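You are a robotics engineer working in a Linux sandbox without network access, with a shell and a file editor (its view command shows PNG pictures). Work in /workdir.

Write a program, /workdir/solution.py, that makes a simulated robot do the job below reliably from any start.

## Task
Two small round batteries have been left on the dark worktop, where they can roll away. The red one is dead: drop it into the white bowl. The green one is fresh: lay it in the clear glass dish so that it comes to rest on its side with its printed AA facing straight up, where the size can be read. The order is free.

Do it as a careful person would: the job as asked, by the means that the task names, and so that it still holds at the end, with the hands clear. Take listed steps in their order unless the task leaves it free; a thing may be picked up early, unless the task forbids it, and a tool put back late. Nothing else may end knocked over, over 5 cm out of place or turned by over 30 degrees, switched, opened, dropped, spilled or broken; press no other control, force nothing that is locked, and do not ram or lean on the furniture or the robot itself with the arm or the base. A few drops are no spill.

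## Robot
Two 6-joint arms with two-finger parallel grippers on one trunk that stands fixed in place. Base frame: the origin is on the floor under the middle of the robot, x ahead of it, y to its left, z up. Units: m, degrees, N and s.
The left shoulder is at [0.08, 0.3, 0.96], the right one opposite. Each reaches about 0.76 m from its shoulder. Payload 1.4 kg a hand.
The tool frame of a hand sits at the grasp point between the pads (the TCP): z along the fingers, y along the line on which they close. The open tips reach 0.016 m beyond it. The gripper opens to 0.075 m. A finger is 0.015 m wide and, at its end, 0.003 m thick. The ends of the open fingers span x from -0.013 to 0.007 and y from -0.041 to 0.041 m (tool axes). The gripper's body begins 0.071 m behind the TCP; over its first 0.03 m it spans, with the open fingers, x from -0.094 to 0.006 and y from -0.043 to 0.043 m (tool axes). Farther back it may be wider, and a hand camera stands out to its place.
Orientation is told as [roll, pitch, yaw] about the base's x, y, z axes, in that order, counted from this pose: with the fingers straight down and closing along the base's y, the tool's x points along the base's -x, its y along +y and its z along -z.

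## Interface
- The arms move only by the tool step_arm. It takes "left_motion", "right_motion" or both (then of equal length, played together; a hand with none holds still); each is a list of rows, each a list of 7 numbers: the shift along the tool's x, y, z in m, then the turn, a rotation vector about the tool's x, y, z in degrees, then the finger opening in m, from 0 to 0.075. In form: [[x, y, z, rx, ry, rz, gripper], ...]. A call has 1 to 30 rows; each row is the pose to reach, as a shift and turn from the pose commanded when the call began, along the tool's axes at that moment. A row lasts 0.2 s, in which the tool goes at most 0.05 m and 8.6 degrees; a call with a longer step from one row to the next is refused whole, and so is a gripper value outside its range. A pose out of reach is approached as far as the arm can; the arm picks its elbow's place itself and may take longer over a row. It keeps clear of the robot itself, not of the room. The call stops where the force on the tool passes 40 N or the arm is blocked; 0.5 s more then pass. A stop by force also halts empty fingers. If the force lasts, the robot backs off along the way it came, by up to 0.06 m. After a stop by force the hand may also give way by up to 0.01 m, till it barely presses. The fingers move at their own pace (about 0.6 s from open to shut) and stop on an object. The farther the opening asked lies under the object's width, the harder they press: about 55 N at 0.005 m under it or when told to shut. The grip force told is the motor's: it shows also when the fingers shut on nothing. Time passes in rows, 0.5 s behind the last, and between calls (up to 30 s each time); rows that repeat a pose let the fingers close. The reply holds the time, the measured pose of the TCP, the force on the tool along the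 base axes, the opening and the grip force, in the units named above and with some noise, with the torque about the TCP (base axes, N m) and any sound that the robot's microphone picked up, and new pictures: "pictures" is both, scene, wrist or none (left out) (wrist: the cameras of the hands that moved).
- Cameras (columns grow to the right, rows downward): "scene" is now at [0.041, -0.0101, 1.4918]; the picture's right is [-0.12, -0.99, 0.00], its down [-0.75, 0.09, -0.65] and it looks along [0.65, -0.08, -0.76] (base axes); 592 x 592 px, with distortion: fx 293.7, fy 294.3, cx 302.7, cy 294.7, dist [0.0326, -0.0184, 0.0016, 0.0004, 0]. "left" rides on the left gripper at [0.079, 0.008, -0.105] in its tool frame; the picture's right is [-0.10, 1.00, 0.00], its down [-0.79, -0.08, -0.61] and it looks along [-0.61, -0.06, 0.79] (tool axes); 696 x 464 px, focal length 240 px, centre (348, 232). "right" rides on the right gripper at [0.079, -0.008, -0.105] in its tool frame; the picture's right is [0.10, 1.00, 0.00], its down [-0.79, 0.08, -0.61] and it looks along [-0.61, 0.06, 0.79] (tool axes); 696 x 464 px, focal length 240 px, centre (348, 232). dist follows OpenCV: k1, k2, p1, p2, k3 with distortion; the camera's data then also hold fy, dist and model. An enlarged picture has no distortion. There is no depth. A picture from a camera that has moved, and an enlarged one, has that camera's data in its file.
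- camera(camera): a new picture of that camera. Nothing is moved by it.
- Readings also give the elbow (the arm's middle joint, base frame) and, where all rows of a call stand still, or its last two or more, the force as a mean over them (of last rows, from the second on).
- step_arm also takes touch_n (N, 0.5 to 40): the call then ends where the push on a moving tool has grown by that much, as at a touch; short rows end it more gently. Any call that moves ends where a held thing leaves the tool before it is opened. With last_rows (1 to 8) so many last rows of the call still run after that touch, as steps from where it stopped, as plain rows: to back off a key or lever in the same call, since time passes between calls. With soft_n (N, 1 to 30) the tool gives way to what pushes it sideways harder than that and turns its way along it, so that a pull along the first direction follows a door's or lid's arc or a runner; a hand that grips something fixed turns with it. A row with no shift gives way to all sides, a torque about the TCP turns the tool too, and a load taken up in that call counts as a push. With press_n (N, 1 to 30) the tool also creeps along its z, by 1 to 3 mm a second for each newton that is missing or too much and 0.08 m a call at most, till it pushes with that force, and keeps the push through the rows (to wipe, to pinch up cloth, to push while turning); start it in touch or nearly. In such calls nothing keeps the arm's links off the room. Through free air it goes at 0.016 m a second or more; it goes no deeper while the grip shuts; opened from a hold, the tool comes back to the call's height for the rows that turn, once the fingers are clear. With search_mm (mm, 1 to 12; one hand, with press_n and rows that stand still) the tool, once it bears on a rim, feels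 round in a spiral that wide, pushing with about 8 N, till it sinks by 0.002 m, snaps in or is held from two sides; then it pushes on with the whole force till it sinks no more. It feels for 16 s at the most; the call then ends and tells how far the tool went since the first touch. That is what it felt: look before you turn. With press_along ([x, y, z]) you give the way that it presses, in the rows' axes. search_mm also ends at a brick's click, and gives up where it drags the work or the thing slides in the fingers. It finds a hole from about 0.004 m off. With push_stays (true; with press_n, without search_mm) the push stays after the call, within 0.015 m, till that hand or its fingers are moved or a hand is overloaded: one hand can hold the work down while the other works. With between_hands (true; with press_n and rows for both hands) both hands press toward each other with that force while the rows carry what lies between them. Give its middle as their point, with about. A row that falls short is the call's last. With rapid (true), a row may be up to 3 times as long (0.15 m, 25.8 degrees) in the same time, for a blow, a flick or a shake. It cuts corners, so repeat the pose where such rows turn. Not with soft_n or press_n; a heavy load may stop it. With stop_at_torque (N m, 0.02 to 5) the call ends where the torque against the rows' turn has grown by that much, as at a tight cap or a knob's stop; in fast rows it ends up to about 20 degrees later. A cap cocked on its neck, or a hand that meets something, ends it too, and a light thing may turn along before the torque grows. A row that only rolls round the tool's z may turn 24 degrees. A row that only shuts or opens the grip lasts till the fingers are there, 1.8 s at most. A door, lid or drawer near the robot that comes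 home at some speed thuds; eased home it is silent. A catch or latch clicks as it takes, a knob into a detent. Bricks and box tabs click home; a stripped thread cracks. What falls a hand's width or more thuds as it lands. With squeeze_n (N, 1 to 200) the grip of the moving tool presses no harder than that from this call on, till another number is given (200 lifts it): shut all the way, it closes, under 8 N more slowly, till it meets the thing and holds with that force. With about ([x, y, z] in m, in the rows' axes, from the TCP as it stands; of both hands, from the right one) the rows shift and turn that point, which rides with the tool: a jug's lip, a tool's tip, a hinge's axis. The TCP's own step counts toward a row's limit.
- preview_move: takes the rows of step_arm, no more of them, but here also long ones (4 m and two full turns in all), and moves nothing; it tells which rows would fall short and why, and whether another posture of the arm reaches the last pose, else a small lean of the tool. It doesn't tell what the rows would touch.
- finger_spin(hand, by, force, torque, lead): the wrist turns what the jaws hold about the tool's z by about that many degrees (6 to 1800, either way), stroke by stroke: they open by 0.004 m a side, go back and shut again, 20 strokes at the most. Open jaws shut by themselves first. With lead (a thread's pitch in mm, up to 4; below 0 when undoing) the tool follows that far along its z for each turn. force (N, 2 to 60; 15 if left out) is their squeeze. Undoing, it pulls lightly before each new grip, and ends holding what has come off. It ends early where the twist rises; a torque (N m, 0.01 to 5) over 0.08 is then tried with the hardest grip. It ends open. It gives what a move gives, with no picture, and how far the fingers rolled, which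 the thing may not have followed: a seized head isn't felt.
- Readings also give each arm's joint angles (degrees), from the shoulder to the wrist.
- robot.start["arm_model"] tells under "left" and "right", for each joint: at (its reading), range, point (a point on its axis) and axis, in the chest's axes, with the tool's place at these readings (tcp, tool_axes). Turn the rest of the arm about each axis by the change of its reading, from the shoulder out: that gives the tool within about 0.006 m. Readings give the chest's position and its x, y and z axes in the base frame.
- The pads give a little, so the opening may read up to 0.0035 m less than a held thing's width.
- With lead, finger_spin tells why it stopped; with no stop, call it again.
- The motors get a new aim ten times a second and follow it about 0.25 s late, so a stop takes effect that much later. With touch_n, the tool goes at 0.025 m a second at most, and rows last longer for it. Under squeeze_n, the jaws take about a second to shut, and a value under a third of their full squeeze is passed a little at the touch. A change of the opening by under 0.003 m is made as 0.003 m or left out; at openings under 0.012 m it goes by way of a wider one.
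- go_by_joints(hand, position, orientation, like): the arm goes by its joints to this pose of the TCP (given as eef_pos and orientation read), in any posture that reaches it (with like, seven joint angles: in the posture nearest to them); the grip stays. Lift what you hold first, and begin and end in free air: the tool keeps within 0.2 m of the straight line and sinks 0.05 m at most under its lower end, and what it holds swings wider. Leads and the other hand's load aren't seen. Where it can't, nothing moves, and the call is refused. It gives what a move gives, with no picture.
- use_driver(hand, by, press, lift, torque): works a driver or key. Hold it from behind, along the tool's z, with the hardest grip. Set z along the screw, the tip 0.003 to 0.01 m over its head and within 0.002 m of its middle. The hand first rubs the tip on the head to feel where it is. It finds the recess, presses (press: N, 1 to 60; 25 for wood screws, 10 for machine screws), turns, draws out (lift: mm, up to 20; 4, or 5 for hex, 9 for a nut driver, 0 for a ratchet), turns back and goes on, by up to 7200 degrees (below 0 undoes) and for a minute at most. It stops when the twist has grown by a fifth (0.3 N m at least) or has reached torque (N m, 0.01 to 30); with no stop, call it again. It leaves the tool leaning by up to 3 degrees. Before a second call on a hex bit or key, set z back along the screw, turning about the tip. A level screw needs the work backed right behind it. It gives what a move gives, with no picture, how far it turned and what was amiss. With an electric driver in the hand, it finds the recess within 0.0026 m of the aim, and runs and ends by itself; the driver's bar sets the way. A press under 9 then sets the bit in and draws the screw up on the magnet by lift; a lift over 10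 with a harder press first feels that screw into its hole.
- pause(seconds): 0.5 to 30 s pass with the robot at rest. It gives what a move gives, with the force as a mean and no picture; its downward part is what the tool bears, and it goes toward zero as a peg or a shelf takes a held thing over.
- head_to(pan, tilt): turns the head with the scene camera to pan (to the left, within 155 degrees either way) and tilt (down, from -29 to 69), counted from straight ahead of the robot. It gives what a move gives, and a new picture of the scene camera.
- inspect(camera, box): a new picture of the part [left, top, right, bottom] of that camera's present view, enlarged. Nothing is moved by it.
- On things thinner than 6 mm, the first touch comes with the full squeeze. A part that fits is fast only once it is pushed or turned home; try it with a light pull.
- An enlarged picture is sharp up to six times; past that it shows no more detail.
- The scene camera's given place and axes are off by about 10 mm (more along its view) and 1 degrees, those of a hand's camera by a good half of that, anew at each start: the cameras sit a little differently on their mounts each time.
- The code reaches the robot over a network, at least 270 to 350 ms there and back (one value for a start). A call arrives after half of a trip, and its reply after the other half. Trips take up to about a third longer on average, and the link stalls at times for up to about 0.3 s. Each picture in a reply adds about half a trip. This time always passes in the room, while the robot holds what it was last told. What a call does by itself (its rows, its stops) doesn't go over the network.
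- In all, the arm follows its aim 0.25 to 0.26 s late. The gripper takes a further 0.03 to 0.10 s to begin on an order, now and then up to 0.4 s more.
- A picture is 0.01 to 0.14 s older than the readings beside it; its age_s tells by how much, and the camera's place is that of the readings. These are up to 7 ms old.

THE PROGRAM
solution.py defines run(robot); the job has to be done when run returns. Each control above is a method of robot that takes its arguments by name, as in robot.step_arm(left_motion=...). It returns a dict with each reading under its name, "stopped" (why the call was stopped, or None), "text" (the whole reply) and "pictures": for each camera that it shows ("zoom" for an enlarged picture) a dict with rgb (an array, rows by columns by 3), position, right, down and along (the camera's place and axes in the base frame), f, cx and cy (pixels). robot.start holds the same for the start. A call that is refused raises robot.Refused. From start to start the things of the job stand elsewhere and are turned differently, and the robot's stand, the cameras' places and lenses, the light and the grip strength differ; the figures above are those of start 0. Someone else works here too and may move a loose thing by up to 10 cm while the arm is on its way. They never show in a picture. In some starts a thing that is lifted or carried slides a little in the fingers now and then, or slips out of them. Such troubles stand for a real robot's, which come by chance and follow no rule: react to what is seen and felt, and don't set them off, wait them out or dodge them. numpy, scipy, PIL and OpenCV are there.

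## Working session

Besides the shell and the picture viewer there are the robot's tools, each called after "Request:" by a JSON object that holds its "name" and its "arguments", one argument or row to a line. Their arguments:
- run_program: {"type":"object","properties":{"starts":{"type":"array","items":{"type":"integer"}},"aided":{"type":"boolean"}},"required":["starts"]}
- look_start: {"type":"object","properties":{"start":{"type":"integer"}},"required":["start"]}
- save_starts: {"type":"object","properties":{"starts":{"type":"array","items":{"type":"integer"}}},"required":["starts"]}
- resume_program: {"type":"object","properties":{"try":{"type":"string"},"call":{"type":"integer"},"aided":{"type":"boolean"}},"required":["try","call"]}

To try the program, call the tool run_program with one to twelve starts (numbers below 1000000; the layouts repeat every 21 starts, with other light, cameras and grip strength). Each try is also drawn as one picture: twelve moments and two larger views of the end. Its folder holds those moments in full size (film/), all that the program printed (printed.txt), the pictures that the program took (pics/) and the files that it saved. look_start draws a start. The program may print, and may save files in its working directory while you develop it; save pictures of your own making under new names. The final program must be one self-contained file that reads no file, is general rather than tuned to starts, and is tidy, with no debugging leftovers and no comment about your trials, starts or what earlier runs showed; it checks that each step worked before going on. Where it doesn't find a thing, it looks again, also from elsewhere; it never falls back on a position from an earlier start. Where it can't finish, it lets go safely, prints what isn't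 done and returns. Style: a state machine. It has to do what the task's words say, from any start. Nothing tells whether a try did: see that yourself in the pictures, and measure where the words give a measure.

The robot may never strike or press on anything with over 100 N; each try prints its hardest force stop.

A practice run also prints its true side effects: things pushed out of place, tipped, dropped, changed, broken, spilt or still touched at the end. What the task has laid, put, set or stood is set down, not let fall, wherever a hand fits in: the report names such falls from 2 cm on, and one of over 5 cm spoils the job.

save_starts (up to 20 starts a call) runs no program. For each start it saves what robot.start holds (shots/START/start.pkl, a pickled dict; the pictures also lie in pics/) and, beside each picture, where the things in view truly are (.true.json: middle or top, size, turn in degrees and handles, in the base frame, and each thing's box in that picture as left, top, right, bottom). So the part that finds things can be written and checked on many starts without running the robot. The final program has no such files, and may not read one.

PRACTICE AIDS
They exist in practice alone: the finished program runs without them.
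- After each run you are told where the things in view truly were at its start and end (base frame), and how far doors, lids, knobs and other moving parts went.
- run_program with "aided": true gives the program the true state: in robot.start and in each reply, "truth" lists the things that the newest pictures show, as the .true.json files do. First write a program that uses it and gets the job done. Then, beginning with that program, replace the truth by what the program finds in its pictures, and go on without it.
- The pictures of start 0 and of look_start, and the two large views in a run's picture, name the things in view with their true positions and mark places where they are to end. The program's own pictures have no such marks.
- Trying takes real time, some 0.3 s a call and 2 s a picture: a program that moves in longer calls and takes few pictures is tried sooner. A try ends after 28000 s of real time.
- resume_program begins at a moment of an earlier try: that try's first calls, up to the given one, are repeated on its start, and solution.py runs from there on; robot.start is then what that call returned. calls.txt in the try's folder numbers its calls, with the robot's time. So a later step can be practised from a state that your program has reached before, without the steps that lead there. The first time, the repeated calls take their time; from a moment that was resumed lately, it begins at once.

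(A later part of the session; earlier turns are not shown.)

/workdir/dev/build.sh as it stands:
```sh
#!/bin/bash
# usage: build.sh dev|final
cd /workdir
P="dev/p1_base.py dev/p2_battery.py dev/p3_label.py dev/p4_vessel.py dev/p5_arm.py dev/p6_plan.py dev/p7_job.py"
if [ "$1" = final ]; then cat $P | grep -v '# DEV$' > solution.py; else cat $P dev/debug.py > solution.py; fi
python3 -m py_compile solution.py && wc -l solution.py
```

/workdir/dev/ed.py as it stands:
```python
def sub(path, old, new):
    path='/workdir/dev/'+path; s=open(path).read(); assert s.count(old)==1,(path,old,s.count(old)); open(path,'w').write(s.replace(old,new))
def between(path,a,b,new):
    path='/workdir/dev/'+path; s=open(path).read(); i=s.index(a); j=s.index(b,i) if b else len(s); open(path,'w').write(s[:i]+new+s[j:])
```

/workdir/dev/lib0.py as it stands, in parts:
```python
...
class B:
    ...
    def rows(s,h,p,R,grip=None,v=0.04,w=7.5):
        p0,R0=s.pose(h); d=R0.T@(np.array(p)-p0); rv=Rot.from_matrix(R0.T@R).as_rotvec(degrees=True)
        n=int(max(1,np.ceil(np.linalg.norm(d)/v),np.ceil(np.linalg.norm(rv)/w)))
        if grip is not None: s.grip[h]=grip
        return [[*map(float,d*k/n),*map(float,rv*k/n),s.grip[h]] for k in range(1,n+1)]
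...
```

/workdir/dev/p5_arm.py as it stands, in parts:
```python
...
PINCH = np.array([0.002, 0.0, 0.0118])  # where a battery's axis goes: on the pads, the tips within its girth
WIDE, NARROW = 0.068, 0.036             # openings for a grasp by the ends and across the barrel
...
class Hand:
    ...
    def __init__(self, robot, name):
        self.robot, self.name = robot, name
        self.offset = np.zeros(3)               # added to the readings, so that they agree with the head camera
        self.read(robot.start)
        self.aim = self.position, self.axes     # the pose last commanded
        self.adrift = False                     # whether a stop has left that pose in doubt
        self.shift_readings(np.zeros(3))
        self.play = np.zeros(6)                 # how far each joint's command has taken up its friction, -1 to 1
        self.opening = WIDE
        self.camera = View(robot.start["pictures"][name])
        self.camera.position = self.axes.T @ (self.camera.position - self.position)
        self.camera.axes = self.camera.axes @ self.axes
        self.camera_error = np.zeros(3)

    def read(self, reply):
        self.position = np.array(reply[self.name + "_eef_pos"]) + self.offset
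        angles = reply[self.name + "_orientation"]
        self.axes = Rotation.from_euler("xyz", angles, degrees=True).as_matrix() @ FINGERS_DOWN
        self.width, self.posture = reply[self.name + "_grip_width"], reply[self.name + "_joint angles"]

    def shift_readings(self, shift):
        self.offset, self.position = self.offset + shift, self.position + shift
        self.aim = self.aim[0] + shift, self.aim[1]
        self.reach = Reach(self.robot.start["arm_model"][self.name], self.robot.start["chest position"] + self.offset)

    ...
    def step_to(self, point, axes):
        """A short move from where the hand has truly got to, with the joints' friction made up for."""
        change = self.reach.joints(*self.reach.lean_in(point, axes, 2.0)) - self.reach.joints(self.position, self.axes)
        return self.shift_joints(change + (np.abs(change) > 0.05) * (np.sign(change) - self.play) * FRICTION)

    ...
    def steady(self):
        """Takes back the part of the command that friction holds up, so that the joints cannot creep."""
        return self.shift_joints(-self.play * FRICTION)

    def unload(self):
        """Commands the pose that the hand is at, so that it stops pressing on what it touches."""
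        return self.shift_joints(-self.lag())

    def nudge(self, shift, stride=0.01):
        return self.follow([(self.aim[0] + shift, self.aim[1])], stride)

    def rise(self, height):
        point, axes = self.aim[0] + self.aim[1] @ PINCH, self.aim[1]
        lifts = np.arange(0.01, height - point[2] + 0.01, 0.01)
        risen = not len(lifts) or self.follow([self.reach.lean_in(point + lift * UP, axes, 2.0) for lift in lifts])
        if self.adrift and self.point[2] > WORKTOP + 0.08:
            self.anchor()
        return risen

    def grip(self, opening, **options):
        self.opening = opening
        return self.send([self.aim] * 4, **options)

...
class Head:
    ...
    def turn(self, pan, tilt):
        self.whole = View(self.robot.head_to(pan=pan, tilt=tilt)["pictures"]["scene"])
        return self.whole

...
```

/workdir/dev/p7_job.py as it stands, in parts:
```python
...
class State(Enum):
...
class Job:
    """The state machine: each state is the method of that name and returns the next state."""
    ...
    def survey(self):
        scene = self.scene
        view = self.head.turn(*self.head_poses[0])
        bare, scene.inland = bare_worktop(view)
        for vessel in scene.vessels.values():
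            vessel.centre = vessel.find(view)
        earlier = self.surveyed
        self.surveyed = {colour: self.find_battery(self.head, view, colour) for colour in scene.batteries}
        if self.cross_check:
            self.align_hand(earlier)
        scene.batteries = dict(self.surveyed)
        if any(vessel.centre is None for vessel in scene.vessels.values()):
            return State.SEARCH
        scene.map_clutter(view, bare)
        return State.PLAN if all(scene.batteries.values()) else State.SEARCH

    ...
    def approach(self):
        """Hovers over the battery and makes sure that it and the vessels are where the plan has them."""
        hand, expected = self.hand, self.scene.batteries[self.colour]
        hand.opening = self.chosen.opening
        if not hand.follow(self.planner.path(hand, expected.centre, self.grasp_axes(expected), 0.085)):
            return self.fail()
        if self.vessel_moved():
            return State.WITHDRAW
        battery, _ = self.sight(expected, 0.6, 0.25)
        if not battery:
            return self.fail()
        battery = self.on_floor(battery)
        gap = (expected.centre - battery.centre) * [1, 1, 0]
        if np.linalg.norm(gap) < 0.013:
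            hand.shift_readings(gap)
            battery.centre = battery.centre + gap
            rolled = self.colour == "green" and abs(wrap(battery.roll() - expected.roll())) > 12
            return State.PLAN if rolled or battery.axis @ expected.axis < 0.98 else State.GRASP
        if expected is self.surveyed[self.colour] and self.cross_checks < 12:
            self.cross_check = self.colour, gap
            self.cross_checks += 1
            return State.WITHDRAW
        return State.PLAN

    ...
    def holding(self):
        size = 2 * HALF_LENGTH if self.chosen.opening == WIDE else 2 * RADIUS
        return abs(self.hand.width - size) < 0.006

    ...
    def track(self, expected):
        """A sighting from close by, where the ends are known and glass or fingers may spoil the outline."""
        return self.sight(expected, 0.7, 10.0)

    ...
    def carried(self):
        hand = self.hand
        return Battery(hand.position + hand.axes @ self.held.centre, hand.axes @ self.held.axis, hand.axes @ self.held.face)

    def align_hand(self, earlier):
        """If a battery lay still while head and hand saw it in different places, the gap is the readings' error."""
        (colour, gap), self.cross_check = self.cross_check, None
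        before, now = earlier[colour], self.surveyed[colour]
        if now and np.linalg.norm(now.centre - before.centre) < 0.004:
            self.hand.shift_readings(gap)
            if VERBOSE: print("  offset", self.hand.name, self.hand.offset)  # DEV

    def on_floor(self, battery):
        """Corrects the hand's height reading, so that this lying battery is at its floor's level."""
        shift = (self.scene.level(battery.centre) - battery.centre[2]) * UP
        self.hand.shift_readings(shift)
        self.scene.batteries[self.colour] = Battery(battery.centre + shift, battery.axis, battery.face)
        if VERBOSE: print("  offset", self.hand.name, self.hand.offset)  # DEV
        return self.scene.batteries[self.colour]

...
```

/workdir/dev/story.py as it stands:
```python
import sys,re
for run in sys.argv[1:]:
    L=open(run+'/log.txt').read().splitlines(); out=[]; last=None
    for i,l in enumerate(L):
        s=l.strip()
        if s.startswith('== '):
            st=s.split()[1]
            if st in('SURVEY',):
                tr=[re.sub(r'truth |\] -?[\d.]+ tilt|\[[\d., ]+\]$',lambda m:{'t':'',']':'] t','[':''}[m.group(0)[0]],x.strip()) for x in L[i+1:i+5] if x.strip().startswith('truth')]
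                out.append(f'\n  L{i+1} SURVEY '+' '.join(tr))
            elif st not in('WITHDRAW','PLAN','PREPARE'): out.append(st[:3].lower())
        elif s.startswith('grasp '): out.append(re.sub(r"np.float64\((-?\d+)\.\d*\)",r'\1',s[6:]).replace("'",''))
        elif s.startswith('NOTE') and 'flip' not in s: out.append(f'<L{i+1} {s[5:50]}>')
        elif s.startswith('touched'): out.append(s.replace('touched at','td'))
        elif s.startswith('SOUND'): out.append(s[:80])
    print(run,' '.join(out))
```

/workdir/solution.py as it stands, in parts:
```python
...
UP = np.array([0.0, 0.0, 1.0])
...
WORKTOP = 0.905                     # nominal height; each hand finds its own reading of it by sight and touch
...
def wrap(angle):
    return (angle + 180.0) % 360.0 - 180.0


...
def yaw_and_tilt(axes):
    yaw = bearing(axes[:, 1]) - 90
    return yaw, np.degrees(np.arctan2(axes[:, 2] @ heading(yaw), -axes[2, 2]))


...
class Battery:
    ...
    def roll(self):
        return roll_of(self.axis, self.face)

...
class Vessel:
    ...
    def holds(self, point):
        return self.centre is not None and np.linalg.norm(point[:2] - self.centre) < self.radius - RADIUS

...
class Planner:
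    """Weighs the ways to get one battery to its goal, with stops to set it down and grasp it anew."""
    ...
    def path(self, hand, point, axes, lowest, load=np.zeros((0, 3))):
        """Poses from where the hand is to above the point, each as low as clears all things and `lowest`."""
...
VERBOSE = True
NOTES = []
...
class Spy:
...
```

```bash
cd /workdir; cat > /tmp/e.py <<'E'
import sys; sys.path.insert(0,'/workdir/dev')
from ed import *
sub('p5_arm.py','''        self.read(robot.start)
''','''        self.aligned = False                    # whether that offset comes from this hand's own sighting
        self.read(robot.start)
''')
sub('p7_job.py','''            hand.shift_readings(gap)
            battery.centre''','''            self.align_hand(gap)
            battery.centre''')
sub('p7_job.py','''            self.align_hand(earlier)
''','''            self.compare_sightings(earlier)
''')
between('p7_job.py','    def align_hand(self, earlier):','    def on_floor(','''    def compare_sightings(self, earlier):
        """If a battery lay still while head and hand saw it in different places, the gap is the readings' error."""
        (colour, gap), self.cross_check = self.cross_check, None
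        before, now = earlier[colour], self.surveyed[colour]
        if now and np.linalg.norm(now.centre - before.centre) < 0.004:
            self.align_hand(gap)

    def align_hand(self, gap):
        """Most of such a gap is the head's, so it also serves for a hand that has not yet measured its own."""
        for hand in self.hands:
            if hand is self.hand or not hand.aligned:
                hand.shift_readings(gap)
        self.hand.aligned = True
        if VERBOSE: print("  offset", self.hand.name, self.hand.offset)  # DEV

''')
E
python3 /tmp/e.py
cat > dev/bench.py <<'E'


# release bench
import random
VARIANTS = ['cur', 'air', 'firm', 'twostage']
CYCLES = 28
_sc = Planner.stance_costs
PREF = [15, 0]
def sc(self, hand, points, yaws, tilts, opening):
    c = _sc(self, hand, points, yaws, tilts, opening)
    return c + 0.3 * np.abs(tilts - PREF[0]) / 30 + 0.25 * np.minimum(np.abs(wrap(yaws - PREF[1])), 90) / 30
Planner.stance_costs = sc
class Bench(Job):
    cycles = 0; rows = []
    def done(self, colour): return colour == 'red' or self.cycles >= CYCLES
    def vessel_moved(self): return False
    def plan(self):
        self.plans = 0
        return Job.plan(self)
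    def truth(self):
        c = self.hand.point
        t = min([t for t in self.robot.truth if t['name'] == 'aa battery'], key=lambda t: np.linalg.norm(np.array(t['centre']) - c))
        return np.array(t['centre']), t['tilt']
    def touch(self, level, v):
        hand, stalls = self.hand, 0
        for _ in range(20 + int((hand.point[2] - level) / 0.0025)):
            if not self.holding(): return False
            height = hand.point[2]
            moving = hand.nudge(-0.0025 * UP)
            stalls = stalls + 1 if height - hand.point[2] < 0.0007 else 0
            if not moving or stalls >= (2 if hand.point[2] < level + 0.005 else 5): break
        if hand.point[2] > level + 0.014 or not self.holding(): return False
        if v in ('cur', 'twostage'):
            hand.grip(0.0, squeeze_n=1); hand.nudge(-0.003 * UP); hand.unload(); hand.grip(0.0)
        elif v == 'firm':
            hand.unload(); hand.grip(0.0)
        elif v == 'air':
            hand.unload(); hand.step_to(hand.point + 0.002 * UP, hand.axes); hand.steady(); hand.grip(0.0)
        return True
    def release(self):
        hand, (point, axes) = self.hand, self.place
        if not self.scene.vessels['green'].holds(point) or self.chosen.opening != WIDE: return Job.release(self)
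        v = VARIANTS[self.cycles % len(VARIANTS)]
        axes = turn(np.cross(axes[:, 1], UP), self.slant) @ axes
        point = point + max(0.0, self.held.centre[2] - PINCH[2] - 0.002) * UP
        if hand.point[2] > point[2] + 0.03: hand.step_to(point + 0.024 * UP, axes)
        hand.step_to(point + 0.012 * UP, axes)
        if not self.touch(point[2], v): return State.BACK_OFF if self.holding() else State.WITHDRAW
        a, _ = self.track(self.carried()); ta = self.truth(); pa = hand.point; ya, tia = yaw_and_tilt(hand.axes)
        ina = a and hand.axes.T @ (a.centre - hand.point)
        if v == 'twostage': hand.grip(hand.width + 0.0035)
        hand.grip(0.0505 + 0.014)
        b, _ = self.track(self.carried()); tb = self.truth()
        self.rows.append(dict(v=v, yaw=round(ya), tilt=round(tia), t0=ta[1], t1=tb[1], z0=round(1000*ta[0][2]) - 917, d=np.round((tb[0] - ta[0]) * 1000).tolist(),
                              r0=a and round(float(a.roll())), r1=b and round(float(b.roll())), dh=np.round((hand.point - pa) * 1000, 1).tolist(),
                              inh=None if a is None else np.round(ina * 1000, 1).tolist(), dz=a and b and round(float(b.axis[2] - a.axis[2]) * 50, 1),
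                              sense=int(np.sign(self.held.axis[1]))))
        print('ROW', self.rows[-1])
        self.cycles += 1; self.failed.clear()
        PREF[:] = random.uniform(-5, 40), random.uniform(-40, 50)
        self.scene.batteries['green'] = b or self.carried(); self.held = None
        if b is None: return State.WITHDRAW
        hand.rise(WORKTOP + 0.085)
        return State.PLAN
def run(robot):
    out = sys.stdout; sys.stdout = open('log.txt', 'w', buffering=1)
    try:
        job = Bench(Spy(robot)); job.run()
        print('calls', job.robot.n, 'cycles', job.cycles, NOTES, file=out)
    except Exception: traceback.print_exc(file=out)
    sys.stdout.close(); sys.stdout = out
E
dev/build.sh dev; cat dev/bench.py >> solution.py
```

```text
1338 solution.py
```

Request:
{"name": "run_program", "arguments": {
  "starts": [111,114,112],
  "aided": true
}}

```text
start 111: the program ran to its end; ended at 3792 s after 2092 calls; force stops 0; side effects: none; picture: runs/015_start111/film.png
truly, at the start (base frame, m): aa battery middle [0.474, -0.017, 0.912], turned 111.0 degrees; glass dish top [0.425, -0.242, 0.91], turned -66.0 degrees; aa battery middle [0.576, 0.039, 0.912], turned -120.0 degrees; bowl top [0.468, 0.178, 0.912], turned -60.0 degrees; white breakfast bowl middle [0.468, 0.178, 0.936], turned -60.0 degrees; red onion middle [0.447, -0.667, 0.963], turned -50.0 degrees; coffee tally sheet middle [0.51, -0.475, 0.905], its own corners [[0.371, -0.375, 0.905], [0.379, -0.585, 0.905], [0.649, -0.575, 0.905], [0.641, -0.365, 0.906]], 100% lying open; glass dish middle [0.425, -0.242, 0.928], turned -66.0 degrees; red onion middle [0.414, -0.712, 0.947], turned 155.0 degrees; pen middle [0.528, -0.449, 0.909], turned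 -165.0 degrees; red onion middle [0.413, -0.759, 0.986], turned -152.0 degrees; red onion middle [0.475, -0.708, 0.938], turned -7.0 degrees; yellow onion middle [0.514, -0.669, 0.946], turned -81.0 degrees; red onion middle [0.476, -0.744, 0.985], turned 141.0 degrees; yellow onion middle [0.392, -0.79, 0.939], turned -176.0 degrees; red onion middle [0.448, -0.759, 0.937], turned -118.0 degrees
truly, at the end (base frame, m): aa battery middle [0.436, -0.246, 0.917], turned -119.0 degrees; glass dish top [0.444, -0.244, 0.91], turned -63.0 degrees; aa battery middle [0.576, 0.039, 0.912], turned -120.0 degrees; bowl top [0.468, 0.178, 0.912], turned -60.0 degrees; red onion middle [0.447, -0.667, 0.963], turned -50.0 degrees; red onion middle [0.414, -0.712, 0.947], turned 155.0 degrees; coffee tally sheet middle [0.51, -0.475, 0.905], its own corners [[0.371, -0.375, 0.905], [0.379, -0.585, 0.905], [0.649, -0.575, 0.905], [0.641, -0.365, 0.906]], 100% lying open; oven temperature dial middle [0.319, 0.63, 0.805], turned to -0.0 degrees (shut 0.0, open 260.0); red onion middle [0.413, -0.759, 0.986], turned -152.0 degrees; pen middle [0.528, -0.449, 0.909], turned -165.0 degrees; glass dish middle [0.444, -0.244, 0.928], turned -63.0 degrees; yellow onion middle [0.514, -0.669, 0.946], turned -81.0 degrees; red onion middle [0.475, -0.708, 0.938], turned -7.0 degrees; red onion middle [0.476, -0.744, 0.985], turned 141.0 degrees; white breakfast bowl middle [0.468, 0.178, 0.936], turned -60.0 degrees; yellow onion middle [0.392, -0.79, 0.939], turned -176.0 degrees
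truly, parts that move: oven temperature dial turns from 0 (shut) to 260 (open) degrees: -0 at the start, -0 to -0 on the way, -0 at the end; pod chamber lid turns from 0 (shut) to 85 (open) degrees: -0 at the start, -0 to -0 on the way, -0 at the end; small cup key slides from 0 (shut) to 3 (open) mm: -0 at the start, -0 to -0 on the way, -0 at the end; cutlery drawer slides from 0 (shut) to 440 (open) mm: 0 at the start, 0 to 0 on the way, 0 at the end
calls 2092 cycles 28 ['BACK_OFF', 'FAIL green grasp 1043']

start 114: the program ran to its end; ended at 4254 s after 2372 calls; force stops 0; side effects: none; picture: runs/015_start114/film.png
truly, at the start (base frame, m): aa battery middle [0.463, 0.005, 0.912], turned -35.0 degrees; glass dish top [0.483, -0.25, 0.91], turned 150.0 degrees; aa battery middle [0.586, -0.009, 0.912], turned 119.0 degrees; bowl top [0.483, 0.195, 0.912], turned 145.0 degrees; glass dish middle [0.483, -0.25, 0.928], turned 150.0 degrees; white breakfast bowl middle [0.483, 0.195, 0.936], turned 145.0 degrees; oven temperature dial middle [0.369, 0.63, 0.805], turned to -0.0 degrees (shut 0.0, open 260.0); coffee tally sheet middle [0.56, -0.475, 0.905], its own corners [[0.421, -0.375, 0.905], [0.429, -0.585, 0.905], [0.699, -0.575, 0.905], [0.691, -0.365, 0.906]], 100% lying open; pen middle [0.578, -0.449, 0.909], turned -165.0 degrees; mild coffee pod middle [0.667, -0.112, 0.922], turned 176.0 degrees; cutlery drawer middle [0.618, -0.015, 0.792], slid to 0.0 (shut 0.0, open 0.44); mild coffee pod middle [0.666, -0.057, 0.922], turned 178.0 degrees; drip grid middle [0.723, -0.275, 0.925], turned -90.0 degrees; long coffee pod middle [0.724, -0.112, 0.922], turned 178.0 degrees
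truly, at the end (base frame, m): aa battery middle [0.482, -0.23, 0.917], turned 105.0 degrees; glass dish top [0.486, -0.242, 0.91], turned 146.0 degrees; aa battery middle [0.586, -0.009, 0.912], turned 119.0 degrees; bowl top [0.483, 0.195, 0.912], turned 145.0 degrees; red onion middle [0.497, -0.667, 0.963], turned -50.0 degrees; red onion middle [0.464, -0.712, 0.947], turned 155.0 degrees; coffee tally sheet middle [0.56, -0.475, 0.905], its own corners [[0.421, -0.375, 0.905], [0.429, -0.585, 0.905], [0.699, -0.575, 0.905], [0.691, -0.365, 0.906]], 100% lying open; oven temperature dial middle [0.369, 0.63, 0.805], turned to -0.0 degrees (shut 0.0, open 260.0); glass dish middle [0.486, -0.242, 0.928], turned 146.0 degrees; red onion middle [0.463, -0.759, 0.986], turned -152.0 degrees; pen middle [0.578, -0.449, 0.909], turned -165.0 degrees; white breakfast bowl middle [0.483, 0.195, 0.936], turned 145.0 degrees; red onion middle [0.525, -0.708, 0.938], turned -7.0 degrees; yellow onion middle [0.564, -0.669, 0.946], turned -81.0 degrees; red onion middle [0.526, -0.744, 0.985], turned 141.0 degrees; yellow onion middle [0.442, -0.79, 0.939], turned -176.0 degrees
truly, parts that move: oven temperature dial turns from 0 (shut) to 260 (open) degrees: -0 at the start, -0 to -0 on the way, -0 at the end; cutlery drawer slides from 0 (shut) to 440 (open) mm: 0 at the start, 0 to 0 on the way, 0 at the end; pod chamber lid turns from 0 (shut) to 85 (open) degrees: -0 at the start, -0 to -0 on the way, -0 at the end; small cup key slides from 0 (shut) to 3 (open) mm: -0 at the start, -0 to -0 on the way, -0 at the end
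calls 2372 cycles 28 ['FAIL green grasp 1043', 'FAIL green grasp 1043', 'FAIL green grasp 1043', 'FAIL green grasp 1039']

start 112: the program ran to its end; ended at 3362 s after 1900 calls; force stops 1, the hardest at 40 N; side effects: glass dish was pushed out of place; picture: runs/015_start112/film.png
truly, at the start (base frame, m): aa battery middle [0.443, 0.059, 0.912], turned -74.0 degrees; glass dish top [0.449, -0.135, 0.91], turned 30.0 degrees; aa battery middle [0.553, 0.098, 0.912], turned -38.0 degrees; bowl top [0.467, 0.279, 0.912], turned 97.0 degrees; white breakfast bowl middle [0.467, 0.279, 0.936], turned 97.0 degrees; glass dish middle [0.449, -0.135, 0.928], turned 30.0 degrees; coffee tally sheet middle [0.56, -0.425, 0.905], its own corners [[0.421, -0.325, 0.905], [0.429, -0.535, 0.905], [0.699, -0.525, 0.905], [0.691, -0.315, 0.906]], 100% lying open; pen middle [0.578, -0.399, 0.909], turned -165.0 degrees; red onion middle [0.497, -0.617, 0.963], turned -50.0 degrees; cutlery drawer middle [0.618, 0.035, 0.792], slid to 0.0 (shut 0.0, open 0.44); red onion middle [0.464, -0.662, 0.947], turned 155.0 degrees; yellow onion middle [0.564, -0.619, 0.946], turned -81.0 degrees; red onion middle [0.525, -0.658, 0.938], turned -7.0 degrees; drip grid middle [0.723, -0.225, 0.925], turned -90.0 degrees; snack bar middle [0.445, -0.62, 0.629], turned -88.0 degrees; mild coffee pod middle [0.667, -0.062, 0.922], turned 176.0 degrees
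truly, at the end (base frame, m): aa battery middle [0.447, -0.192, 0.917], turned 116.0 degrees; glass dish top [0.445, -0.186, 0.91], turned 99.0 degrees; aa battery middle [0.553, 0.098, 0.912], turned -38.0 degrees; bowl top [0.467, 0.279, 0.912], turned 97.0 degrees; red onion middle [0.497, -0.617, 0.963], turned -50.0 degrees; red onion middle [0.464, -0.662, 0.947], turned 155.0 degrees; white breakfast bowl middle [0.467, 0.279, 0.936], turned 97.0 degrees; red onion middle [0.463, -0.709, 0.986], turned -152.0 degrees; coffee tally sheet middle [0.56, -0.425, 0.905], its own corners [[0.421, -0.325, 0.905], [0.429, -0.535, 0.905], [0.699, -0.525, 0.905], [0.691, -0.315, 0.906]], 100% lying open; red onion middle [0.525, -0.658, 0.938], turned -7.0 degrees; red onion middle [0.526, -0.694, 0.985], turned 141.0 degrees; yellow onion middle [0.442, -0.74, 0.939], turned -176.0 degrees; yellow onion middle [0.564, -0.619, 0.946], turned -81.0 degrees; pen middle [0.578, -0.399, 0.909], turned -165.0 degrees; red onion middle [0.498, -0.709, 0.937], turned -118.0 degrees; glass dish middle [0.445, -0.186, 0.928], turned 99.0 degrees
truly, parts that move: cutlery drawer slides from 0 (shut) to 440 (open) mm: 0 at the start, 0 to 0 on the way, 0 at the end; pod chamber lid turns from 0 (shut) to 85 (open) degrees: -0 at the start, -0 to -0 on the way, -0 at the end; large cup key slides from 0 (shut) to 3 (open) mm: -0 at the start, -0 to -0 on the way, -0 at the end; oven temperature dial turns from 0 (shut) to 260 (open) degrees: -0 at the start, -0 to -0 on the way, -0 at the end
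calls 1900 cycles 28 ['STOP stopped in row 3 (right hand): the held thing left the tool; the commanded pose is now the measured one []', 'LOST in carry', 'STOP stopped in row 3 (right hand): the held thing left the tool; the commanded pose is now the measured one []', 'LOST in carry', 'FAIL green grasp 1043', 'FAIL green grasp 1043', 'STOP stopped in row 7 (right hand): the held thing left the tool; the commanded pose is now the measured one []', 'LOST in carry', 'FAIL green grasp 1053', 'STOP stopped in row 1 (right hand): the force on the tool passed its limit at 40 N (the readings are from after the stop); the commanded pose is now the measured one []', 'STOP stopped in row 3 (right hand): the held thing left the tool; the commanded pose is now the measured one []', 'LOST in carry', 'STOP stopped in row 6 (right hand): the held thing left the tool; the commanded pose is now the measured one []', 'LOST in carry']
```

```bash
cd /workdir; cat > dev/rows.py <<'E'
import sys,re,numpy as np
rows=[]
for r in sys.argv[1:]:
    for l in open(r+'/log.txt'):
        if l.startswith('ROW'):
            d=eval(l[4:].replace('np.float64','')); d['run']=r[-3:]; rows.append(d)
for v in sorted({d['v'] for d in rows}):
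    R=[d for d in rows if d['v']==v]
    print(v,len(R),'good(33..46):',sum(33<=d['t1']<=46 for d in R),'kick>=12:',sum(abs(d['t1']-d['t0'])>=12 for d in R))
    for d in sorted(R,key=lambda d:d['t0']): print('   ',d['run'],'y%4d t%3d s%2d'%(d['yaw'],d['tilt'],d['sense']),d['t0'],'->',d['t1'],'K' if abs(d['t1']-d['t0'])>=12 else ' ','z',d['z0'],'dz',d['dz'],'d',[int(x) for x in d['d']],'dh',d['dh'],'in',d['inh'],'r',d['r0'])
E
python3 dev/rows.py runs/015_*
```

```text
air 21 good(33..46): 11 kick>=12: 8
    112 y -30 t  0 s-1 14 -> 13   z 0 dz -0.5 d [1, 0, 0] dh [0.1, -0.2, 1.1] in [0.5, -0.1, 0.9] r 58
    112 y   0 t 11 s-1 34 -> 39   z 1 dz -1.0 d [0, -3, -1] dh [0.1, 1.1, 0.2] in [-0.3, -0.1, 1.5] r 8
    111 y -30 t 17 s-1 37 -> 172 K z 2 dz 0.2 d [17, -9, -2] dh [0.3, -0.2, 0.1] in [1.1, -0.1, 1.2] r 3
    112 y  30 t 16 s-1 37 -> 39   z 1 dz 0.5 d [0, 0, -1] dh [-0.3, 0.1, -0.3] in [0.6, -0.0, 1.3] r 4
    112 y -30 t 21 s-1 37 -> 39   z 0 dz 0.2 d [0, 0, 0] dh [-0.1, -0.3, 0.1] in [-0.7, -0.1, 1.3] r 6
    114 y -15 t 23 s-1 38 -> 39   z 1 dz 1.5 d [0, -1, -1] dh [0.6, 0.8, 0.4] in [-0.7, -0.2, 1.6] r 1
    111 y   0 t 37 s 1 42 -> 47   z 3 dz 1.3 d [-1, 0, -3] dh [0.1, -0.3, -0.2] in [0.1, 0.3, 0.5] r 6
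    112 y   0 t 37 s 1 43 -> 39   z 4 dz -0.3 d [1, -2, -4] dh [1.4, 2.0, 0.8] in [1.7, 0.5, -0.1] r 5
    114 y  15 t 20 s 1 43 -> 39   z 1 dz 1.4 d [0, 1, -1] dh [0.5, -1.2, 0.3] in [-0.5, 0.3, 0.7] r 6
    114 y  30 t 41 s 1 43 -> 94 K z 1 dz None d [-5, -3, -1] dh [0.5, -0.5, 0.2] in None r None
    111 y -30 t  6 s 1 44 -> 66 K z 1 dz -0.2 d [-3, 1, -1] dh [-0.0, -0.2, 0.0] in [1.1, 0.3, 1.2] r 4
    111 y  15 t -2 s 1 44 -> 39   z 1 dz 0.5 d [1, 0, -1] dh [0.1, 0.5, 0.1] in [0.2, 0.4, 1.6] r 4
    111 y  30 t 21 s 1 44 -> 31 K z 3 dz 0.5 d [1, 1, -3] dh [-0.0, 0.2, 0.0] in [-0.6, 0.3, 1.7] r 3
    112 y   0 t 33 s 1 44 -> 38   z 1 dz -1.3 d [2, -3, -1] dh [0.7, 1.2, 0.2] in [-1.1, 0.5, 2.1] r 3
    111 y  15 t 24 s 1 45 -> 65 K z 1 dz 0.5 d [-3, -1, -1] dh [0.6, 0.1, -0.0] in [-1.0, 0.3, 1.5] r 3
    111 y   0 t 19 s 1 45 -> 36   z 3 dz 0.5 d [1, 0, -3] dh [-0.1, 0.4, -0.0] in [-1.8, 0.3, 1.2] r 3
    114 y   0 t  4 s 1 45 -> 49   z 0 dz 0.3 d [-1, 0, 0] dh [-0.9, -0.4, 0.5] in [0.1, 0.3, 1.3] r 5
    114 y -75 t -8 s 1 46 -> 41   z 3 dz -4.2 d [1, -1, -3] dh [0.4, -0.3, -0.7] in [0.9, 0.3, 0.7] r 2
    114 y   0 t 27 s 1 47 -> 61 K z 1 dz -1.5 d [-3, -4, -1] dh [0.0, -0.1, -0.1] in [0.3, 0.2, 2.3] r 2
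    114 y   0 t 11 s 1 48 -> 12 K z 1 dz -0.8 d [7, 0, -1] dh [0.1, -0.1, -0.5] in [0.2, 0.3, 1.3] r 2
    112 y  30 t 13 s 1 51 -> 33 K z 1 dz 0.2 d [2, 1, -1] dh [-0.0, 0.3, 0.1] in [2.8, 0.4, -0.1] r -2
cur 21 good(33..46): 9 kick>=12: 10
    112 y  30 t 19 s-1 35 -> 17 K z 0 dz -0.0 d [-3, 0, 0] dh [0.5, -0.5, 0.5] in [-0.3, -0.1, 1.1] r 6
    114 y   0 t 34 s-1 35 -> 39   z 1 dz -0.1 d [1, 0, -1] dh [-0.0, 0.1, 0.1] in [-1.6, -0.2, 1.0] r 4
    111 y -15 t 13 s-1 36 -> 37   z 3 dz -0.6 d [0, 0, -3] dh [0.1, 0.2, 0.4] in [4.8, -0.2, 0.4] r 4
    112 y   0 t  3 s-1 38 -> 39   z 0 dz -0.7 d [0, 1, 0] dh [0.1, -0.4, -0.1] in [0.6, -0.1, 2.8] r 4
    112 y   0 t 12 s-1 38 -> 39   z 0 dz 0.6 d [0, 0, 0] dh [0.1, -0.6, 0.0] in [1.0, -0.1, 0.7] r 3
    111 y  45 t 22 s 1 42 -> 39   z 1 dz 0.8 d [0, 1, -1] dh [0.0, 0.0, 0.1] in [-0.4, 0.3, 1.5] r 5
    112 y  30 t  6 s-1 42 -> 39   z 0 dz -0.6 d [1, 0, 0] dh [-0.0, 0.3, 0.0] in [0.0, -0.0, 2.3] r 86
    114 y  60 t 25 s 1 43 -> 39   z 2 dz 2.4 d [-1, 0, -2] dh [2.0, -0.3, 0.6] in [-1.8, 0.3, 1.6] r 4
    114 y  15 t 18 s 1 44 -> 80 K z 0 dz 1.1 d [-5, -1, 0] dh [0.2, -0.2, 0.1] in [0.9, 0.2, 0.1] r 5
    111 y   0 t 34 s 1 45 -> 38   z 1 dz 0.5 d [0, 0, -1] dh [0.1, -0.4, 0.0] in [0.0, 0.3, 0.3] r 3
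    111 y -14 t 14 s 1 45 -> 66 K z 0 dz 0.6 d [-3, 1, 0] dh [0.0, -0.4, 0.1] in [0.5, 0.2, 0.9] r 3
    111 y -14 t 24 s 1 45 -> 68 K z 1 dz -0.0 d [-2, 1, -1] dh [0.1, -0.2, 0.0] in [-0.5, 0.3, 1.9] r 4
    114 y  15 t 17 s 1 45 -> 66 K z 0 dz 0.1 d [-2, 0, 0] dh [-0.0, 0.0, -0.0] in [3.1, 0.2, -0.0] r 3
    114 y -15 t 21 s 1 45 -> 39   z 1 dz -1.4 d [0, 0, -1] dh [0.4, 0.5, 0.4] in [-1.2, 0.2, 1.4] r 4
    114 y   0 t  3 s 1 45 -> 66 K z 0 dz 0.2 d [-2, 0, 0] dh [0.0, -0.2, 0.1] in [-0.9, 0.2, 0.4] r 4
    111 y   0 t -4 s 1 46 -> 49   z 2 dz -0.6 d [0, 0, -2] dh [0.2, -0.3, -0.2] in [2.3, 0.4, 0.8] r 2
    112 y  30 t 17 s 1 46 -> 6 K z 1 dz 1.2 d [4, 3, -1] dh [0.6, -0.9, 0.5] in [1.5, 0.5, 0.4] r 3
    111 y   1 t 13 s 1 48 -> 15 K z 1 dz -1.1 d [9, 1, -1] dh [0.5, -0.5, -0.0] in [0.6, 0.4, 1.6] r 0
    114 y -30 t 14 s 1 49 -> 50   z 1 dz -1.8 d [11, -6, -1] dh [1.0, 0.7, 0.2] in [0.1, 0.3, 0.8] r 0
    112 y  30 t  4 s 1 73 -> 15 K z 0 dz -0.7 d [7, 3, 0] dh [0.0, -0.1, 0.1] in [2.6, 0.3, 0.7] r -24
    112 y  45 t 14 s 1 75 -> 61 K z 0 dz 0.5 d [1, 1, 0] dh [-0.1, -0.0, 0.0] in [1.7, 0.4, 0.0] r -26
firm 21 good(33..46): 9 kick>=12: 5
    112 y  45 t  4 s-1 10 -> 13   z 1 dz -0.4 d [1, -1, -1] dh [-0.4, 0.1, 0.0] in [0.7, -0.0, 1.3] r 32
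    112 y  45 t 18 s-1 35 -> 39   z 1 dz -0.5 d [0, 1, -1] dh [0.4, -0.2, 0.3] in [-0.7, -0.2, 1.2] r 5
    112 y  60 t  3 s-1 35 -> 39   z 0 dz 0.1 d [0, 1, 0] dh [0.1, -0.1, 0.0] in [1.8, -0.1, 2.1] r 5
    114 y -15 t 13 s-1 36 -> 39   z 0 dz 0.4 d [0, 0, 0] dh [-0.1, 0.1, -0.1] in [-3.1, -0.2, 1.8] r 4
    111 y   0 t 27 s-1 38 -> 39   z 2 dz -1.8 d [0, -1, -2] dh [0.0, 0.1, 0.2] in [1.4, -0.1, 0.5] r 1
    111 y  60 t 29 s 1 43 -> 39   z 1 dz 0.3 d [-2, 2, -1] dh [0.3, -0.2, 0.3] in [-0.3, 0.4, 1.6] r 4
    112 y   0 t  2 s 1 43 -> 48   z 1 dz 1.8 d [-1, 0, -1] dh [-0.0, 0.0, -0.0] in [0.5, 0.4, 2.1] r 5
    114 y  30 t 13 s 1 43 -> 39   z 0 dz 0.4 d [0, 0, 0] dh [-0.1, 0.1, -0.0] in [0.5, 0.2, 0.7] r 6
    114 y  30 t 13 s 1 43 -> 48   z 0 dz 0.1 d [-1, 0, 0] dh [-0.2, -0.0, 0.1] in [0.2, 0.2, 1.0] r 6
    112 y   0 t 27 s 1 44 -> 63 K z 0 dz -0.2 d [-2, 0, 0] dh [-0.1, 0.0, -0.0] in [-0.3, 0.4, 1.4] r 3
    114 y -15 t 42 s 1 44 -> 39   z 1 dz None d [0, 0, -1] dh [-0.1, 0.1, -0.0] in None r None
    114 y  30 t 21 s 1 44 -> 49   z 0 dz 0.5 d [-1, 0, 0] dh [0.5, 0.1, 0.2] in [-0.6, 0.2, 0.6] r 4
    114 y  15 t 18 s 1 44 -> 50   z 0 dz -0.3 d [-1, 0, 0] dh [0.1, -0.0, 0.1] in [-1.0, 0.3, 0.7] r 5
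    111 y -30 t 21 s 1 45 -> 50   z 1 dz -1.8 d [-1, 0, -1] dh [0.6, 0.5, 0.4] in [0.1, 0.3, 1.3] r 3
    111 y   1 t 32 s 1 45 -> 39   z 0 dz -0.5 d [1, 0, 0] dh [0.0, -0.2, 0.0] in [2.5, 0.3, 0.5] r 3
    112 y   1 t 39 s 1 45 -> 39   z 5 dz -8.8 d [0, -3, -5] dh [-0.2, 1.4, 1.1] in [7.4, 0.5, 0.9] r 4
    111 y   0 t  3 s 1 47 -> 6 K z 1 dz -1.2 d [7, 1, -1] dh [0.1, 0.0, 0.0] in [-0.4, 0.4, 1.8] r 1
    111 y -15 t 13 s 1 47 -> 12 K z 0 dz -0.0 d [7, -2, 0] dh [0.0, -0.0, 0.0] in [1.4, 0.3, 0.9] r 1
    111 y   0 t 33 s 1 47 -> 64 K z 1 dz -0.9 d [-3, 0, -1] dh [-0.1, 0.2, 0.2] in [0.5, 0.4, 1.5] r 1
    114 y  60 t  4 s 1 48 -> 12 K z 1 dz 0.6 d [2, 7, -1] dh [1.3, -0.8, 0.6] in [-0.2, 0.3, 0.3] r -1
    112 y   0 t  3 s-1 65 -> 64   z 1 dz -0.9 d [0, 0, -1] dh [-0.4, -0.9, 0.3] in [4.5, 0.0, -1.2] r 111
twostage 21 good(33..46): 11 kick>=12: 7
    111 y -30 t 18 s-1 36 -> 37   z 3 dz 1.2 d [0, -1, -3] dh [0.5, -0.2, 0.3] in [0.3, -0.2, 1.7] r 4
    112 y  45 t 13 s-1 36 -> 37   z 0 dz 0.2 d [-1, 2, 0] dh [1.8, -1.2, 0.6] in [-0.5, -0.1, 1.3] r 4
    112 y  -1 t 43 s-1 37 -> 39   z 1 dz None d [0, -1, -1] dh [0.2, 1.2, 0.7] in None r None
    112 y -30 t  5 s-1 37 -> 39   z 0 dz 0.3 d [0, -2, 0] dh [-0.5, 0.7, 0.5] in [5.5, -0.1, 0.1] r 5
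    111 y -30 t 45 s 1 38 -> 39   z 2 dz None d [0, 1, -2] dh [0.3, 0.5, 0.2] in None r None
    111 y -15 t 24 s-1 39 -> 39   z 2 dz -1.7 d [0, 0, -2] dh [0.1, -0.3, 0.2] in [1.6, -0.1, 0.9] r 1
    112 y  30 t 16 s 1 41 -> 32   z 0 dz 0.2 d [1, 1, 0] dh [-0.0, 0.3, 0.1] in [-0.1, 0.4, 0.7] r 7
    114 y  45 t 42 s 1 41 -> 39   z 1 dz None d [0, 0, -1] dh [-0.0, 0.1, -0.0] in None r None
    111 y -15 t 24 s 1 43 -> 52   z 0 dz 0.1 d [-1, 0, 0] dh [0.1, 0.1, 0.2] in [-0.3, 0.4, 1.8] r 6
    111 y  45 t 21 s 1 43 -> 48   z 0 dz -0.1 d [-1, -1, 0] dh [0.1, 0.1, 0.2] in [0.8, 0.4, 1.6] r 4
    111 y -15 t 14 s 1 44 -> 35   z 2 dz -0.7 d [1, 0, -2] dh [0.1, -0.0, 0.0] in [1.0, 0.3, 1.1] r 4
    114 y  15 t 17 s 1 44 -> 63 K z 0 dz 0.3 d [-2, 0, 0] dh [-0.1, -0.1, 0.1] in [0.3, 0.2, 0.2] r 5
    114 y  15 t 25 s 1 44 -> 64 K z 0 dz 0.1 d [-2, 0, 0] dh [0.1, -0.0, 0.2] in [-0.2, 0.2, 0.7] r 5
    111 y  45 t 34 s 1 45 -> 35   z 2 dz None d [1, 0, -2] dh [0.4, -0.7, -0.0] in None r None
    112 y  45 t  4 s-1 45 -> 64 K z 1 dz -0.3 d [-2, -2, -1] dh [0.4, -0.9, -0.3] in [0.7, -0.1, 1.9] r 88
    114 y  30 t 45 s 1 45 -> 46   z 1 dz None d [-1, 0, -1] dh [0.3, -0.3, 0.2] in None r None
    112 y   0 t 38 s 1 46 -> 64 K z 0 dz -0.4 d [-3, 0, 0] dh [-0.3, -0.2, -0.4] in [1.0, 0.3, 0.4] r 3
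    114 y -30 t 22 s 1 46 -> 39   z 2 dz -2.9 d [1, -2, -2] dh [0.9, 0.5, 0.3] in [-0.6, 0.3, 1.1] r 3
    112 y  60 t  3 s 1 47 -> 62 K z 1 dz 1.8 d [-3, -1, -1] dh [-1.3, -0.3, 0.4] in [-0.4, 0.5, 1.8] r 3
    114 y   0 t 22 s 1 47 -> 91 K z 1 dz 1.3 d [-6, 0, -1] dh [0.2, -0.7, 0.1] in [-0.1, 0.3, 0.5] r 2
    114 y  15 t 25 s 1 47 -> 18 K z 0 dz -0.1 d [8, 2, 0] dh [0.2, -0.8, 0.1] in [-1.4, 0.2, 1.2] r 1
```

```bash
cd /workdir; cat > /tmp/b.py <<'E'
import sys,re,glob
for r in sorted(glob.glob('runs/01[345]_*')):
    L=open(r+'/log.txt').read().splitlines(); st=None; out=[]; 
    for l in L:
        s=l.strip()
        if s.startswith('== '):
            st=s.split()[1:3]
            if st==['CARRY','green']: break
        if s.startswith('grasp '): g=re.sub(r"np.float64\((-?\d+)\.\d*\)",r'\1',s[6:]).replace("'",'').split(')')[0]
        if s.startswith('== APPROACH green'): out.append('| '+g[1:-7]+':')
        if s.startswith('roll'): out.append(('H' if st[0]=='SURVEY' else '')+s.split()[1]+('' if 'True' in s else '?'))
    print(r[5:],' '.join(out))
E
python3 /tmp/b.py; python3 dev/story.py runs/015_start112 | grep -E "STOP|FAIL" | cut -c1-420; grep -n "tv glass" runs/015_start112/log.txt | awk -F'tv glass dish' '{if($2!=p)print $1,$2; p=$2}' | awk 'NR%6==0' | head -40
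```

```text
013_start105 H47.7 H47.7 H47.7 | right, 90, 38: 45.0 44.5 43.6 43.4
013_start106 H43.9 H43.9 H43.9 H43.9 | right, 90, 43: 42.6 41.0 40.5 40.4
013_start107 H43.7 H43.6 | left, 90, 25: 48.4 46.7 45.5 45.6
013_start108 H47.1 H47.1 H48.1 | left, -90, 10: 45.7 46.7 45.5 46.8 46.0 46.3
013_start109 H44.8 H44.8 H44.8 H44.7 | right, -90, 28: 46.5 H44.8 | right, -90, 33: 44.8? 44.8? 44.8? 44.8? 44.8?
013_start110 H47.0 H47.1 H47.1 H46.0 | left, -90, 18: 51.0 123.0? H165.9? | right, 90, 43: -52.3 | left, 0, 12: -46.5 -46.1 -46.4
014_start111 H46.3 H46.3 H47.3 | right, -90, 23: 51.4 H46.3 | right, -90, 15: 50.5 50.1 51.5 51.5? 51.5? 51.5?
014_start112 H47.2 H47.2 H47.2 H48.2 H47.2 | right, 90, 43: 44.6 43.7 43.1 43.1
014_start113 H45.8 H45.7 H45.7 H45.8 H45.8 | right, -90, 33: 45.7? 45.8? 45.8? 45.8?
014_start114 H45.6 H45.6 | right, 90, 43: 45.2 42.0 41.3 41.2
014_start115 H45.6 H45.7 H45.6 H45.7 | right, 90, 43: 48.8 H44.6 | right, 90, 43: 47.5 H45.7 | left, 90, 23: 42.2 41.9 41.9 41.5 41.7
014_start116 H45.9 H45.8 H45.9 H45.8 H45.9 | right, -90, 43: 45.9? 45.9? 45.9? 45.9? 45.9? 45.9?
014_start117 H45.8 H45.9 | left, -90, 2: 45.6 46.5 46.8 47.7 47.6 47.4
014_start118 H48.0 H47.0 H47.0 H47.0 H48.0 H47.0 H47.0 H47.0 | left, 90, 33: 42.4 41.5 40.0 39.8 40.5
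015_start111 H46.3 | right, -90, 23: 50.7 H46.3 | right, -90, 15: 50.6 50.0 51.3 51.3?
015_start112 H48.2 | right, 90, 43: 44.3 43.0 43.2 42.5
015_start114 H44.5 | right, 90, 43: 44.5 H175.2? | right, 90, 23: 175.2? 175.2? 175.2? 175.2? 175.2? 175.2?
  L1345 SURVEY [0.451, -0.139, 0.917] t 39  [0.553, 0.098, 0.912] t 0  (right, 0, 25, 0.036) 0.54 18 app gra car <L1418 STOP stopped in row 3 (right hand): the held > <L1419 LOST in carry> 
  L1428 SURVEY [0.449, -0.14, 0.917] t 68  [0.553, 0.098, 0.912] t 0  (right, 90, 7, 0.068) 1.53 22 app gra car <L1508 STOP stopped in row 3 (right hand): the held > <L1509 LOST in carry> 
  L2087 SURVEY [0.454, -0.139, 0.917] t 22  [0.553, 0.098, 0.912] t 0  (right, 90, 30, 0.068) 1.68 21 app gra car rel (right, 90, 10, 0.068) 1.04 22 app gra car rel (right, 90, 15, 0.068) 0.52 21 app gra car rel (right, 90, 30, 0.068) 1.23 20 app gra car rel (right, 90, 23, 0.068) 0.56 20 app gra <L2574 FAIL green grasp 1043> 
  L2618 SURVEY [0.468, -0.17, 0.917] t 116  [0.553, 0.098, 0.912] t 0  (right, 10, 25, 0.039) 14.37 22 app (right, 10, 25, 0.039) 7.22 22 app gra <L2692 FAIL green grasp 1043> 
  L2700 SURVEY [0.468, -0.17, 0.917] t 116  [0.553, 0.098, 0.912] t 0  (right, 180, 18, 0.036) 14.47 22 app (right, 0, 25, 0.036) 7.32 20 app gra car <L2800 STOP stopped in row 7 (right hand): the held > <L2801 LOST in carry> 
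  L2810 SURVEY [0.475, -0.144, 0.917] t 169  [0.553, 0.098, 0.912] t 0  (right, 90, 36, 0.068) 14.02 22 app gra <L2886 FAIL green grasp 1053> 
  L2894 SURVEY [0.445, -0.171, 0.917] t 79  [0.553, 0.098, 0.912] t 0  (right, 90, 5, 0.068) 12.42 19 app (right, 90, 25, 0.068) 9.41 20 app gra car rel (right, 90, 28, 0.068) 7.08 20 app gra car rel (right, 90, 30, 0.068) 7.2 18 app gra car rel (right, 90, 23, 0.068) 5.03 18 app gra car rel (right, 90, 30, 0.068) 3.95 18 app gra car rel (right, 90, 28, 0.068) 1.87 18 app gra <L3495 STOP stopped in row 1 (right hand)
  L3941 SURVEY [0.447, -0.169, 0.917] t 39  [0.553, 0.098, 0.912] t 0  (right, 180, 20, 0.036) 0.3 21 app gra car <L4008 STOP stopped in row 3 (right hand): the held > <L4009 LOST in carry> 
  L4128 SURVEY [0.449, -0.174, 0.917] t 80  [0.553, 0.098, 0.912] t 0  (right, -90, 28, 0.068) 3.28 21 app (right, -90, 28, 0.068) 2.22 21 app gra car rel (right, -90, 25, 0.068) 0.66 21 app gra car rel (right, -90, 15, 0.068) 0.57 19 app gra car rel (right, -90, 23, 0.068) 0.94 18 app gra car rel (right, -90, 20, 0.068) 1.45 19 app gra car rel (right, -90, 5, 0.068) 1.28 19 app gra car rel (right, -90, 28, 0.068) 0.
2315:        [0.449, -0.134, 0.928]
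3046:        [0.44, -0.161, 0.928]
4222:        [0.444, -0.167, 0.928]
4864:        [0.443, -0.18, 0.928]
```

```bash
cd /workdir; sed -n '2520,2895p' runs/015_start112/log.txt | grep -vE "^    r |white|0.553, 0.098|^label|fit red" | cut -c1-170 | awk '!(/tv glass/ && $0==p){print} /tv glass/{p=$0}' | head -120
```

```text
  grasp ('right', 90, np.float64(23.142857142857146), 0.068) 0.56 20
== APPROACH green
      truth [0.458, -0.164, 0.917] -96.0 tilt 39 [0.907, 0.927]
      tv glass dish [0.449, -0.138, 0.928]
     # 859 inspect right
     fit green [ 453.6 -157.5  915.8] 87.6 -0.065 0.96 False caps -1.84
     roll 3.7 True
  offset right [-0.008  0.021  0.003]
  offset right [-0.009  0.025  0.003]
== GRASP green
      truth [0.458, -0.164, 0.917] -96.0 tilt 39 [0.907, 0.927]
     # 861 inspect right
     fit green [ 452.1 -150.5  919.3] 87.8 -0.056 0.96 False caps -1.74
     roll 2.6 True
  in tool [12.3  6.1 30.8] True
     # 863 inspect right
     fit green [ 452.  -149.1  919.5] 88.3 -0.047 0.93 False caps -1.99
     roll 2.7 True
  in tool [ 4.5  0.4 11.9] True
     # 867 inspect right
     fit green [ 461.2 -149.5  918.6] 88.7 -0.054 0.86 False caps -1.53
     roll -78.1 True
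  in tool [-4.4 -0.1 10.3] True
     # 871 inspect right
     fit green [ 462.5 -151.9  919. ] 91.5 0.028 0.84 False caps -3.12
     roll -80.7 True
  in tool [-3.5 -1.   5.4] True
     # 875 inspect right
     fit green [ 469.  -149.4  918.8] 120.8 0.022 0.91 False caps -1.67
     roll -81.2 True
NOTE FAIL green grasp 1043
== WITHDRAW green
      truth [0.474, -0.165, 0.918] -63.0 tilt 116 [0.907, 0.929]
      tv glass dish [0.444, -0.155, 0.931]
== SURVEY green
      truth [0.468, -0.17, 0.917] -75.0 tilt 116 [0.908, 0.927]
     # 878 head_to None
     vessel glass dish [ 0.438 -0.154] 0.4 old 0.2
     # 879 inspect scene
     # 880 inspect scene
     fit green [ 469.9 -180.9  916.7] 104.9 0.005 0.73 False caps -1.65
     fit green [ 468.3 -176.1  917.1] -75.5 0.0 0.48 True caps 1.79
     roll -172.0 False
== PLAN green
      truth [0.468, -0.17, 0.917] -75.0 tilt 116 [0.908, 0.927]
  grasp ('right', 10, np.float64(25.714285714285715), 0.039) 14.6 20
== APPROACH green
      truth [0.468, -0.17, 0.917] -75.0 tilt 116 [0.908, 0.927]
     # 882 inspect right
     fit green [ 456.7 -156.6  922.9] 109.1 0.013 0.91 False caps -1.04
     roll -76.8 True
  offset right [-0.009  0.025 -0.003]
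== WITHDRAW green
      truth [0.468, -0.17, 0.917] -75.0 tilt 116 [0.908, 0.927]
      tv glass dish [0.44, -0.154, 0.928]
== SURVEY green
      truth [0.468, -0.17, 0.917] -75.0 tilt 116 [0.908, 0.927]
     # 885 head_to None
     vessel glass dish [ 0.438 -0.154] 0.42 old 0.42
     # 886 inspect scene
     # 887 inspect scene
     fit green [ 470.  -180.9  916.6] 105.0 0.005 0.7 False caps -1.5
     fit green [ 468.4 -176.1  917.1] -75.3 -0.0 0.48 True caps 1.99
     roll -172.0 False
  offset right [ 0.005  0.001 -0.003]
== PLAN green
      truth [0.468, -0.17, 0.917] -75.0 tilt 116 [0.908, 0.927]
  grasp ('right', 10, np.float64(25.714285714285715), 0.039) 14.37 22
== APPROACH green
      truth [0.468, -0.17, 0.917] -75.0 tilt 116 [0.908, 0.927]
     # 889 inspect right
     fit green [ 472.  -178.9  918.5] 109.4 0.004 0.86 False caps -1.06
     roll -76.8 True
  offset right [ 0.005  0.001 -0.004]
  offset right [ 0.003 -0.    -0.004]
== PLAN green
      truth [0.468, -0.17, 0.917] -75.0 tilt 116 [0.908, 0.927]
  grasp ('right', 10, np.float64(25.714285714285715), 0.039) 7.22 22
== APPROACH green
      truth [0.468, -0.17, 0.917] -75.0 tilt 116 [0.908, 0.927]
     # 891 inspect right
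     fit green [ 470.8 -181.   917.3] 109.4 0.005 0.86 False caps -1.11
     roll -76.9 True
  offset right [ 0.003 -0.    -0.004]
  offset right [ 0.003 -0.    -0.004]
== GRASP green
      truth [0.468, -0.17, 0.917] -75.0 tilt 116 [0.908, 0.927]
     # 893 inspect right
     fit green [ 471.4 -178.1  916.5] 109.4 -0.007 0.86 False caps -1.15
     roll -76.7 True
  in tool [16.5 -1.9 31.1] True
     # 895 inspect right
     fit green [ 471.9 -177.   915.8] 109.4 -0.015 0.77 False caps -0.9
     fit green [ 468.7 -167.8  915.4] -70.7 0.017 0.7 True caps 0.97
     roll -77.0 True
  in tool [ 5.7  0.1 12.1] True
     # 899 inspect right
     fit green [ 477.4 -186.8  910.8] 108.2 -0.065 0.84 False caps -0.42
     roll -81.7 True
NOTE FAIL green grasp 1043
== WITHDRAW green
      truth [0.468, -0.17, 0.917] -75.0 tilt 116 [0.908, 0.927]
== SURVEY green
      truth [0.468, -0.17, 0.917] -75.0 tilt 116 [0.908, 0.927]
     # 902 head_to None
     vessel glass dish [ 0.44  -0.154] 0.44 old 0.42
     # 903 inspect scene
     # 904 inspect scene
     fit green [ 469.9 -180.9  916.6] 104.9 0.006 0.71 False caps -1.37
     fit green [ 468.4 -176.2  917.1] -75.7 0.0 0.5 True caps 2.05
     roll -172.0 False
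== PLAN green
      truth [0.468, -0.17, 0.917] -75.0 tilt 116 [0.908, 0.927]
  grasp ('right', 180, np.float64(18.0), 0.036) 14.47 22
== APPROACH green
      truth [0.468, -0.17, 0.917] -75.0 tilt 116 [0.908, 0.927]
     # 907 inspect right
     fit green [ 480.1 -181.7  915.4] 108.3 -0.107 0.88 False caps -1.72
     roll -74.9 True
  offset right [ 0.003 -0.    -0.001]
```

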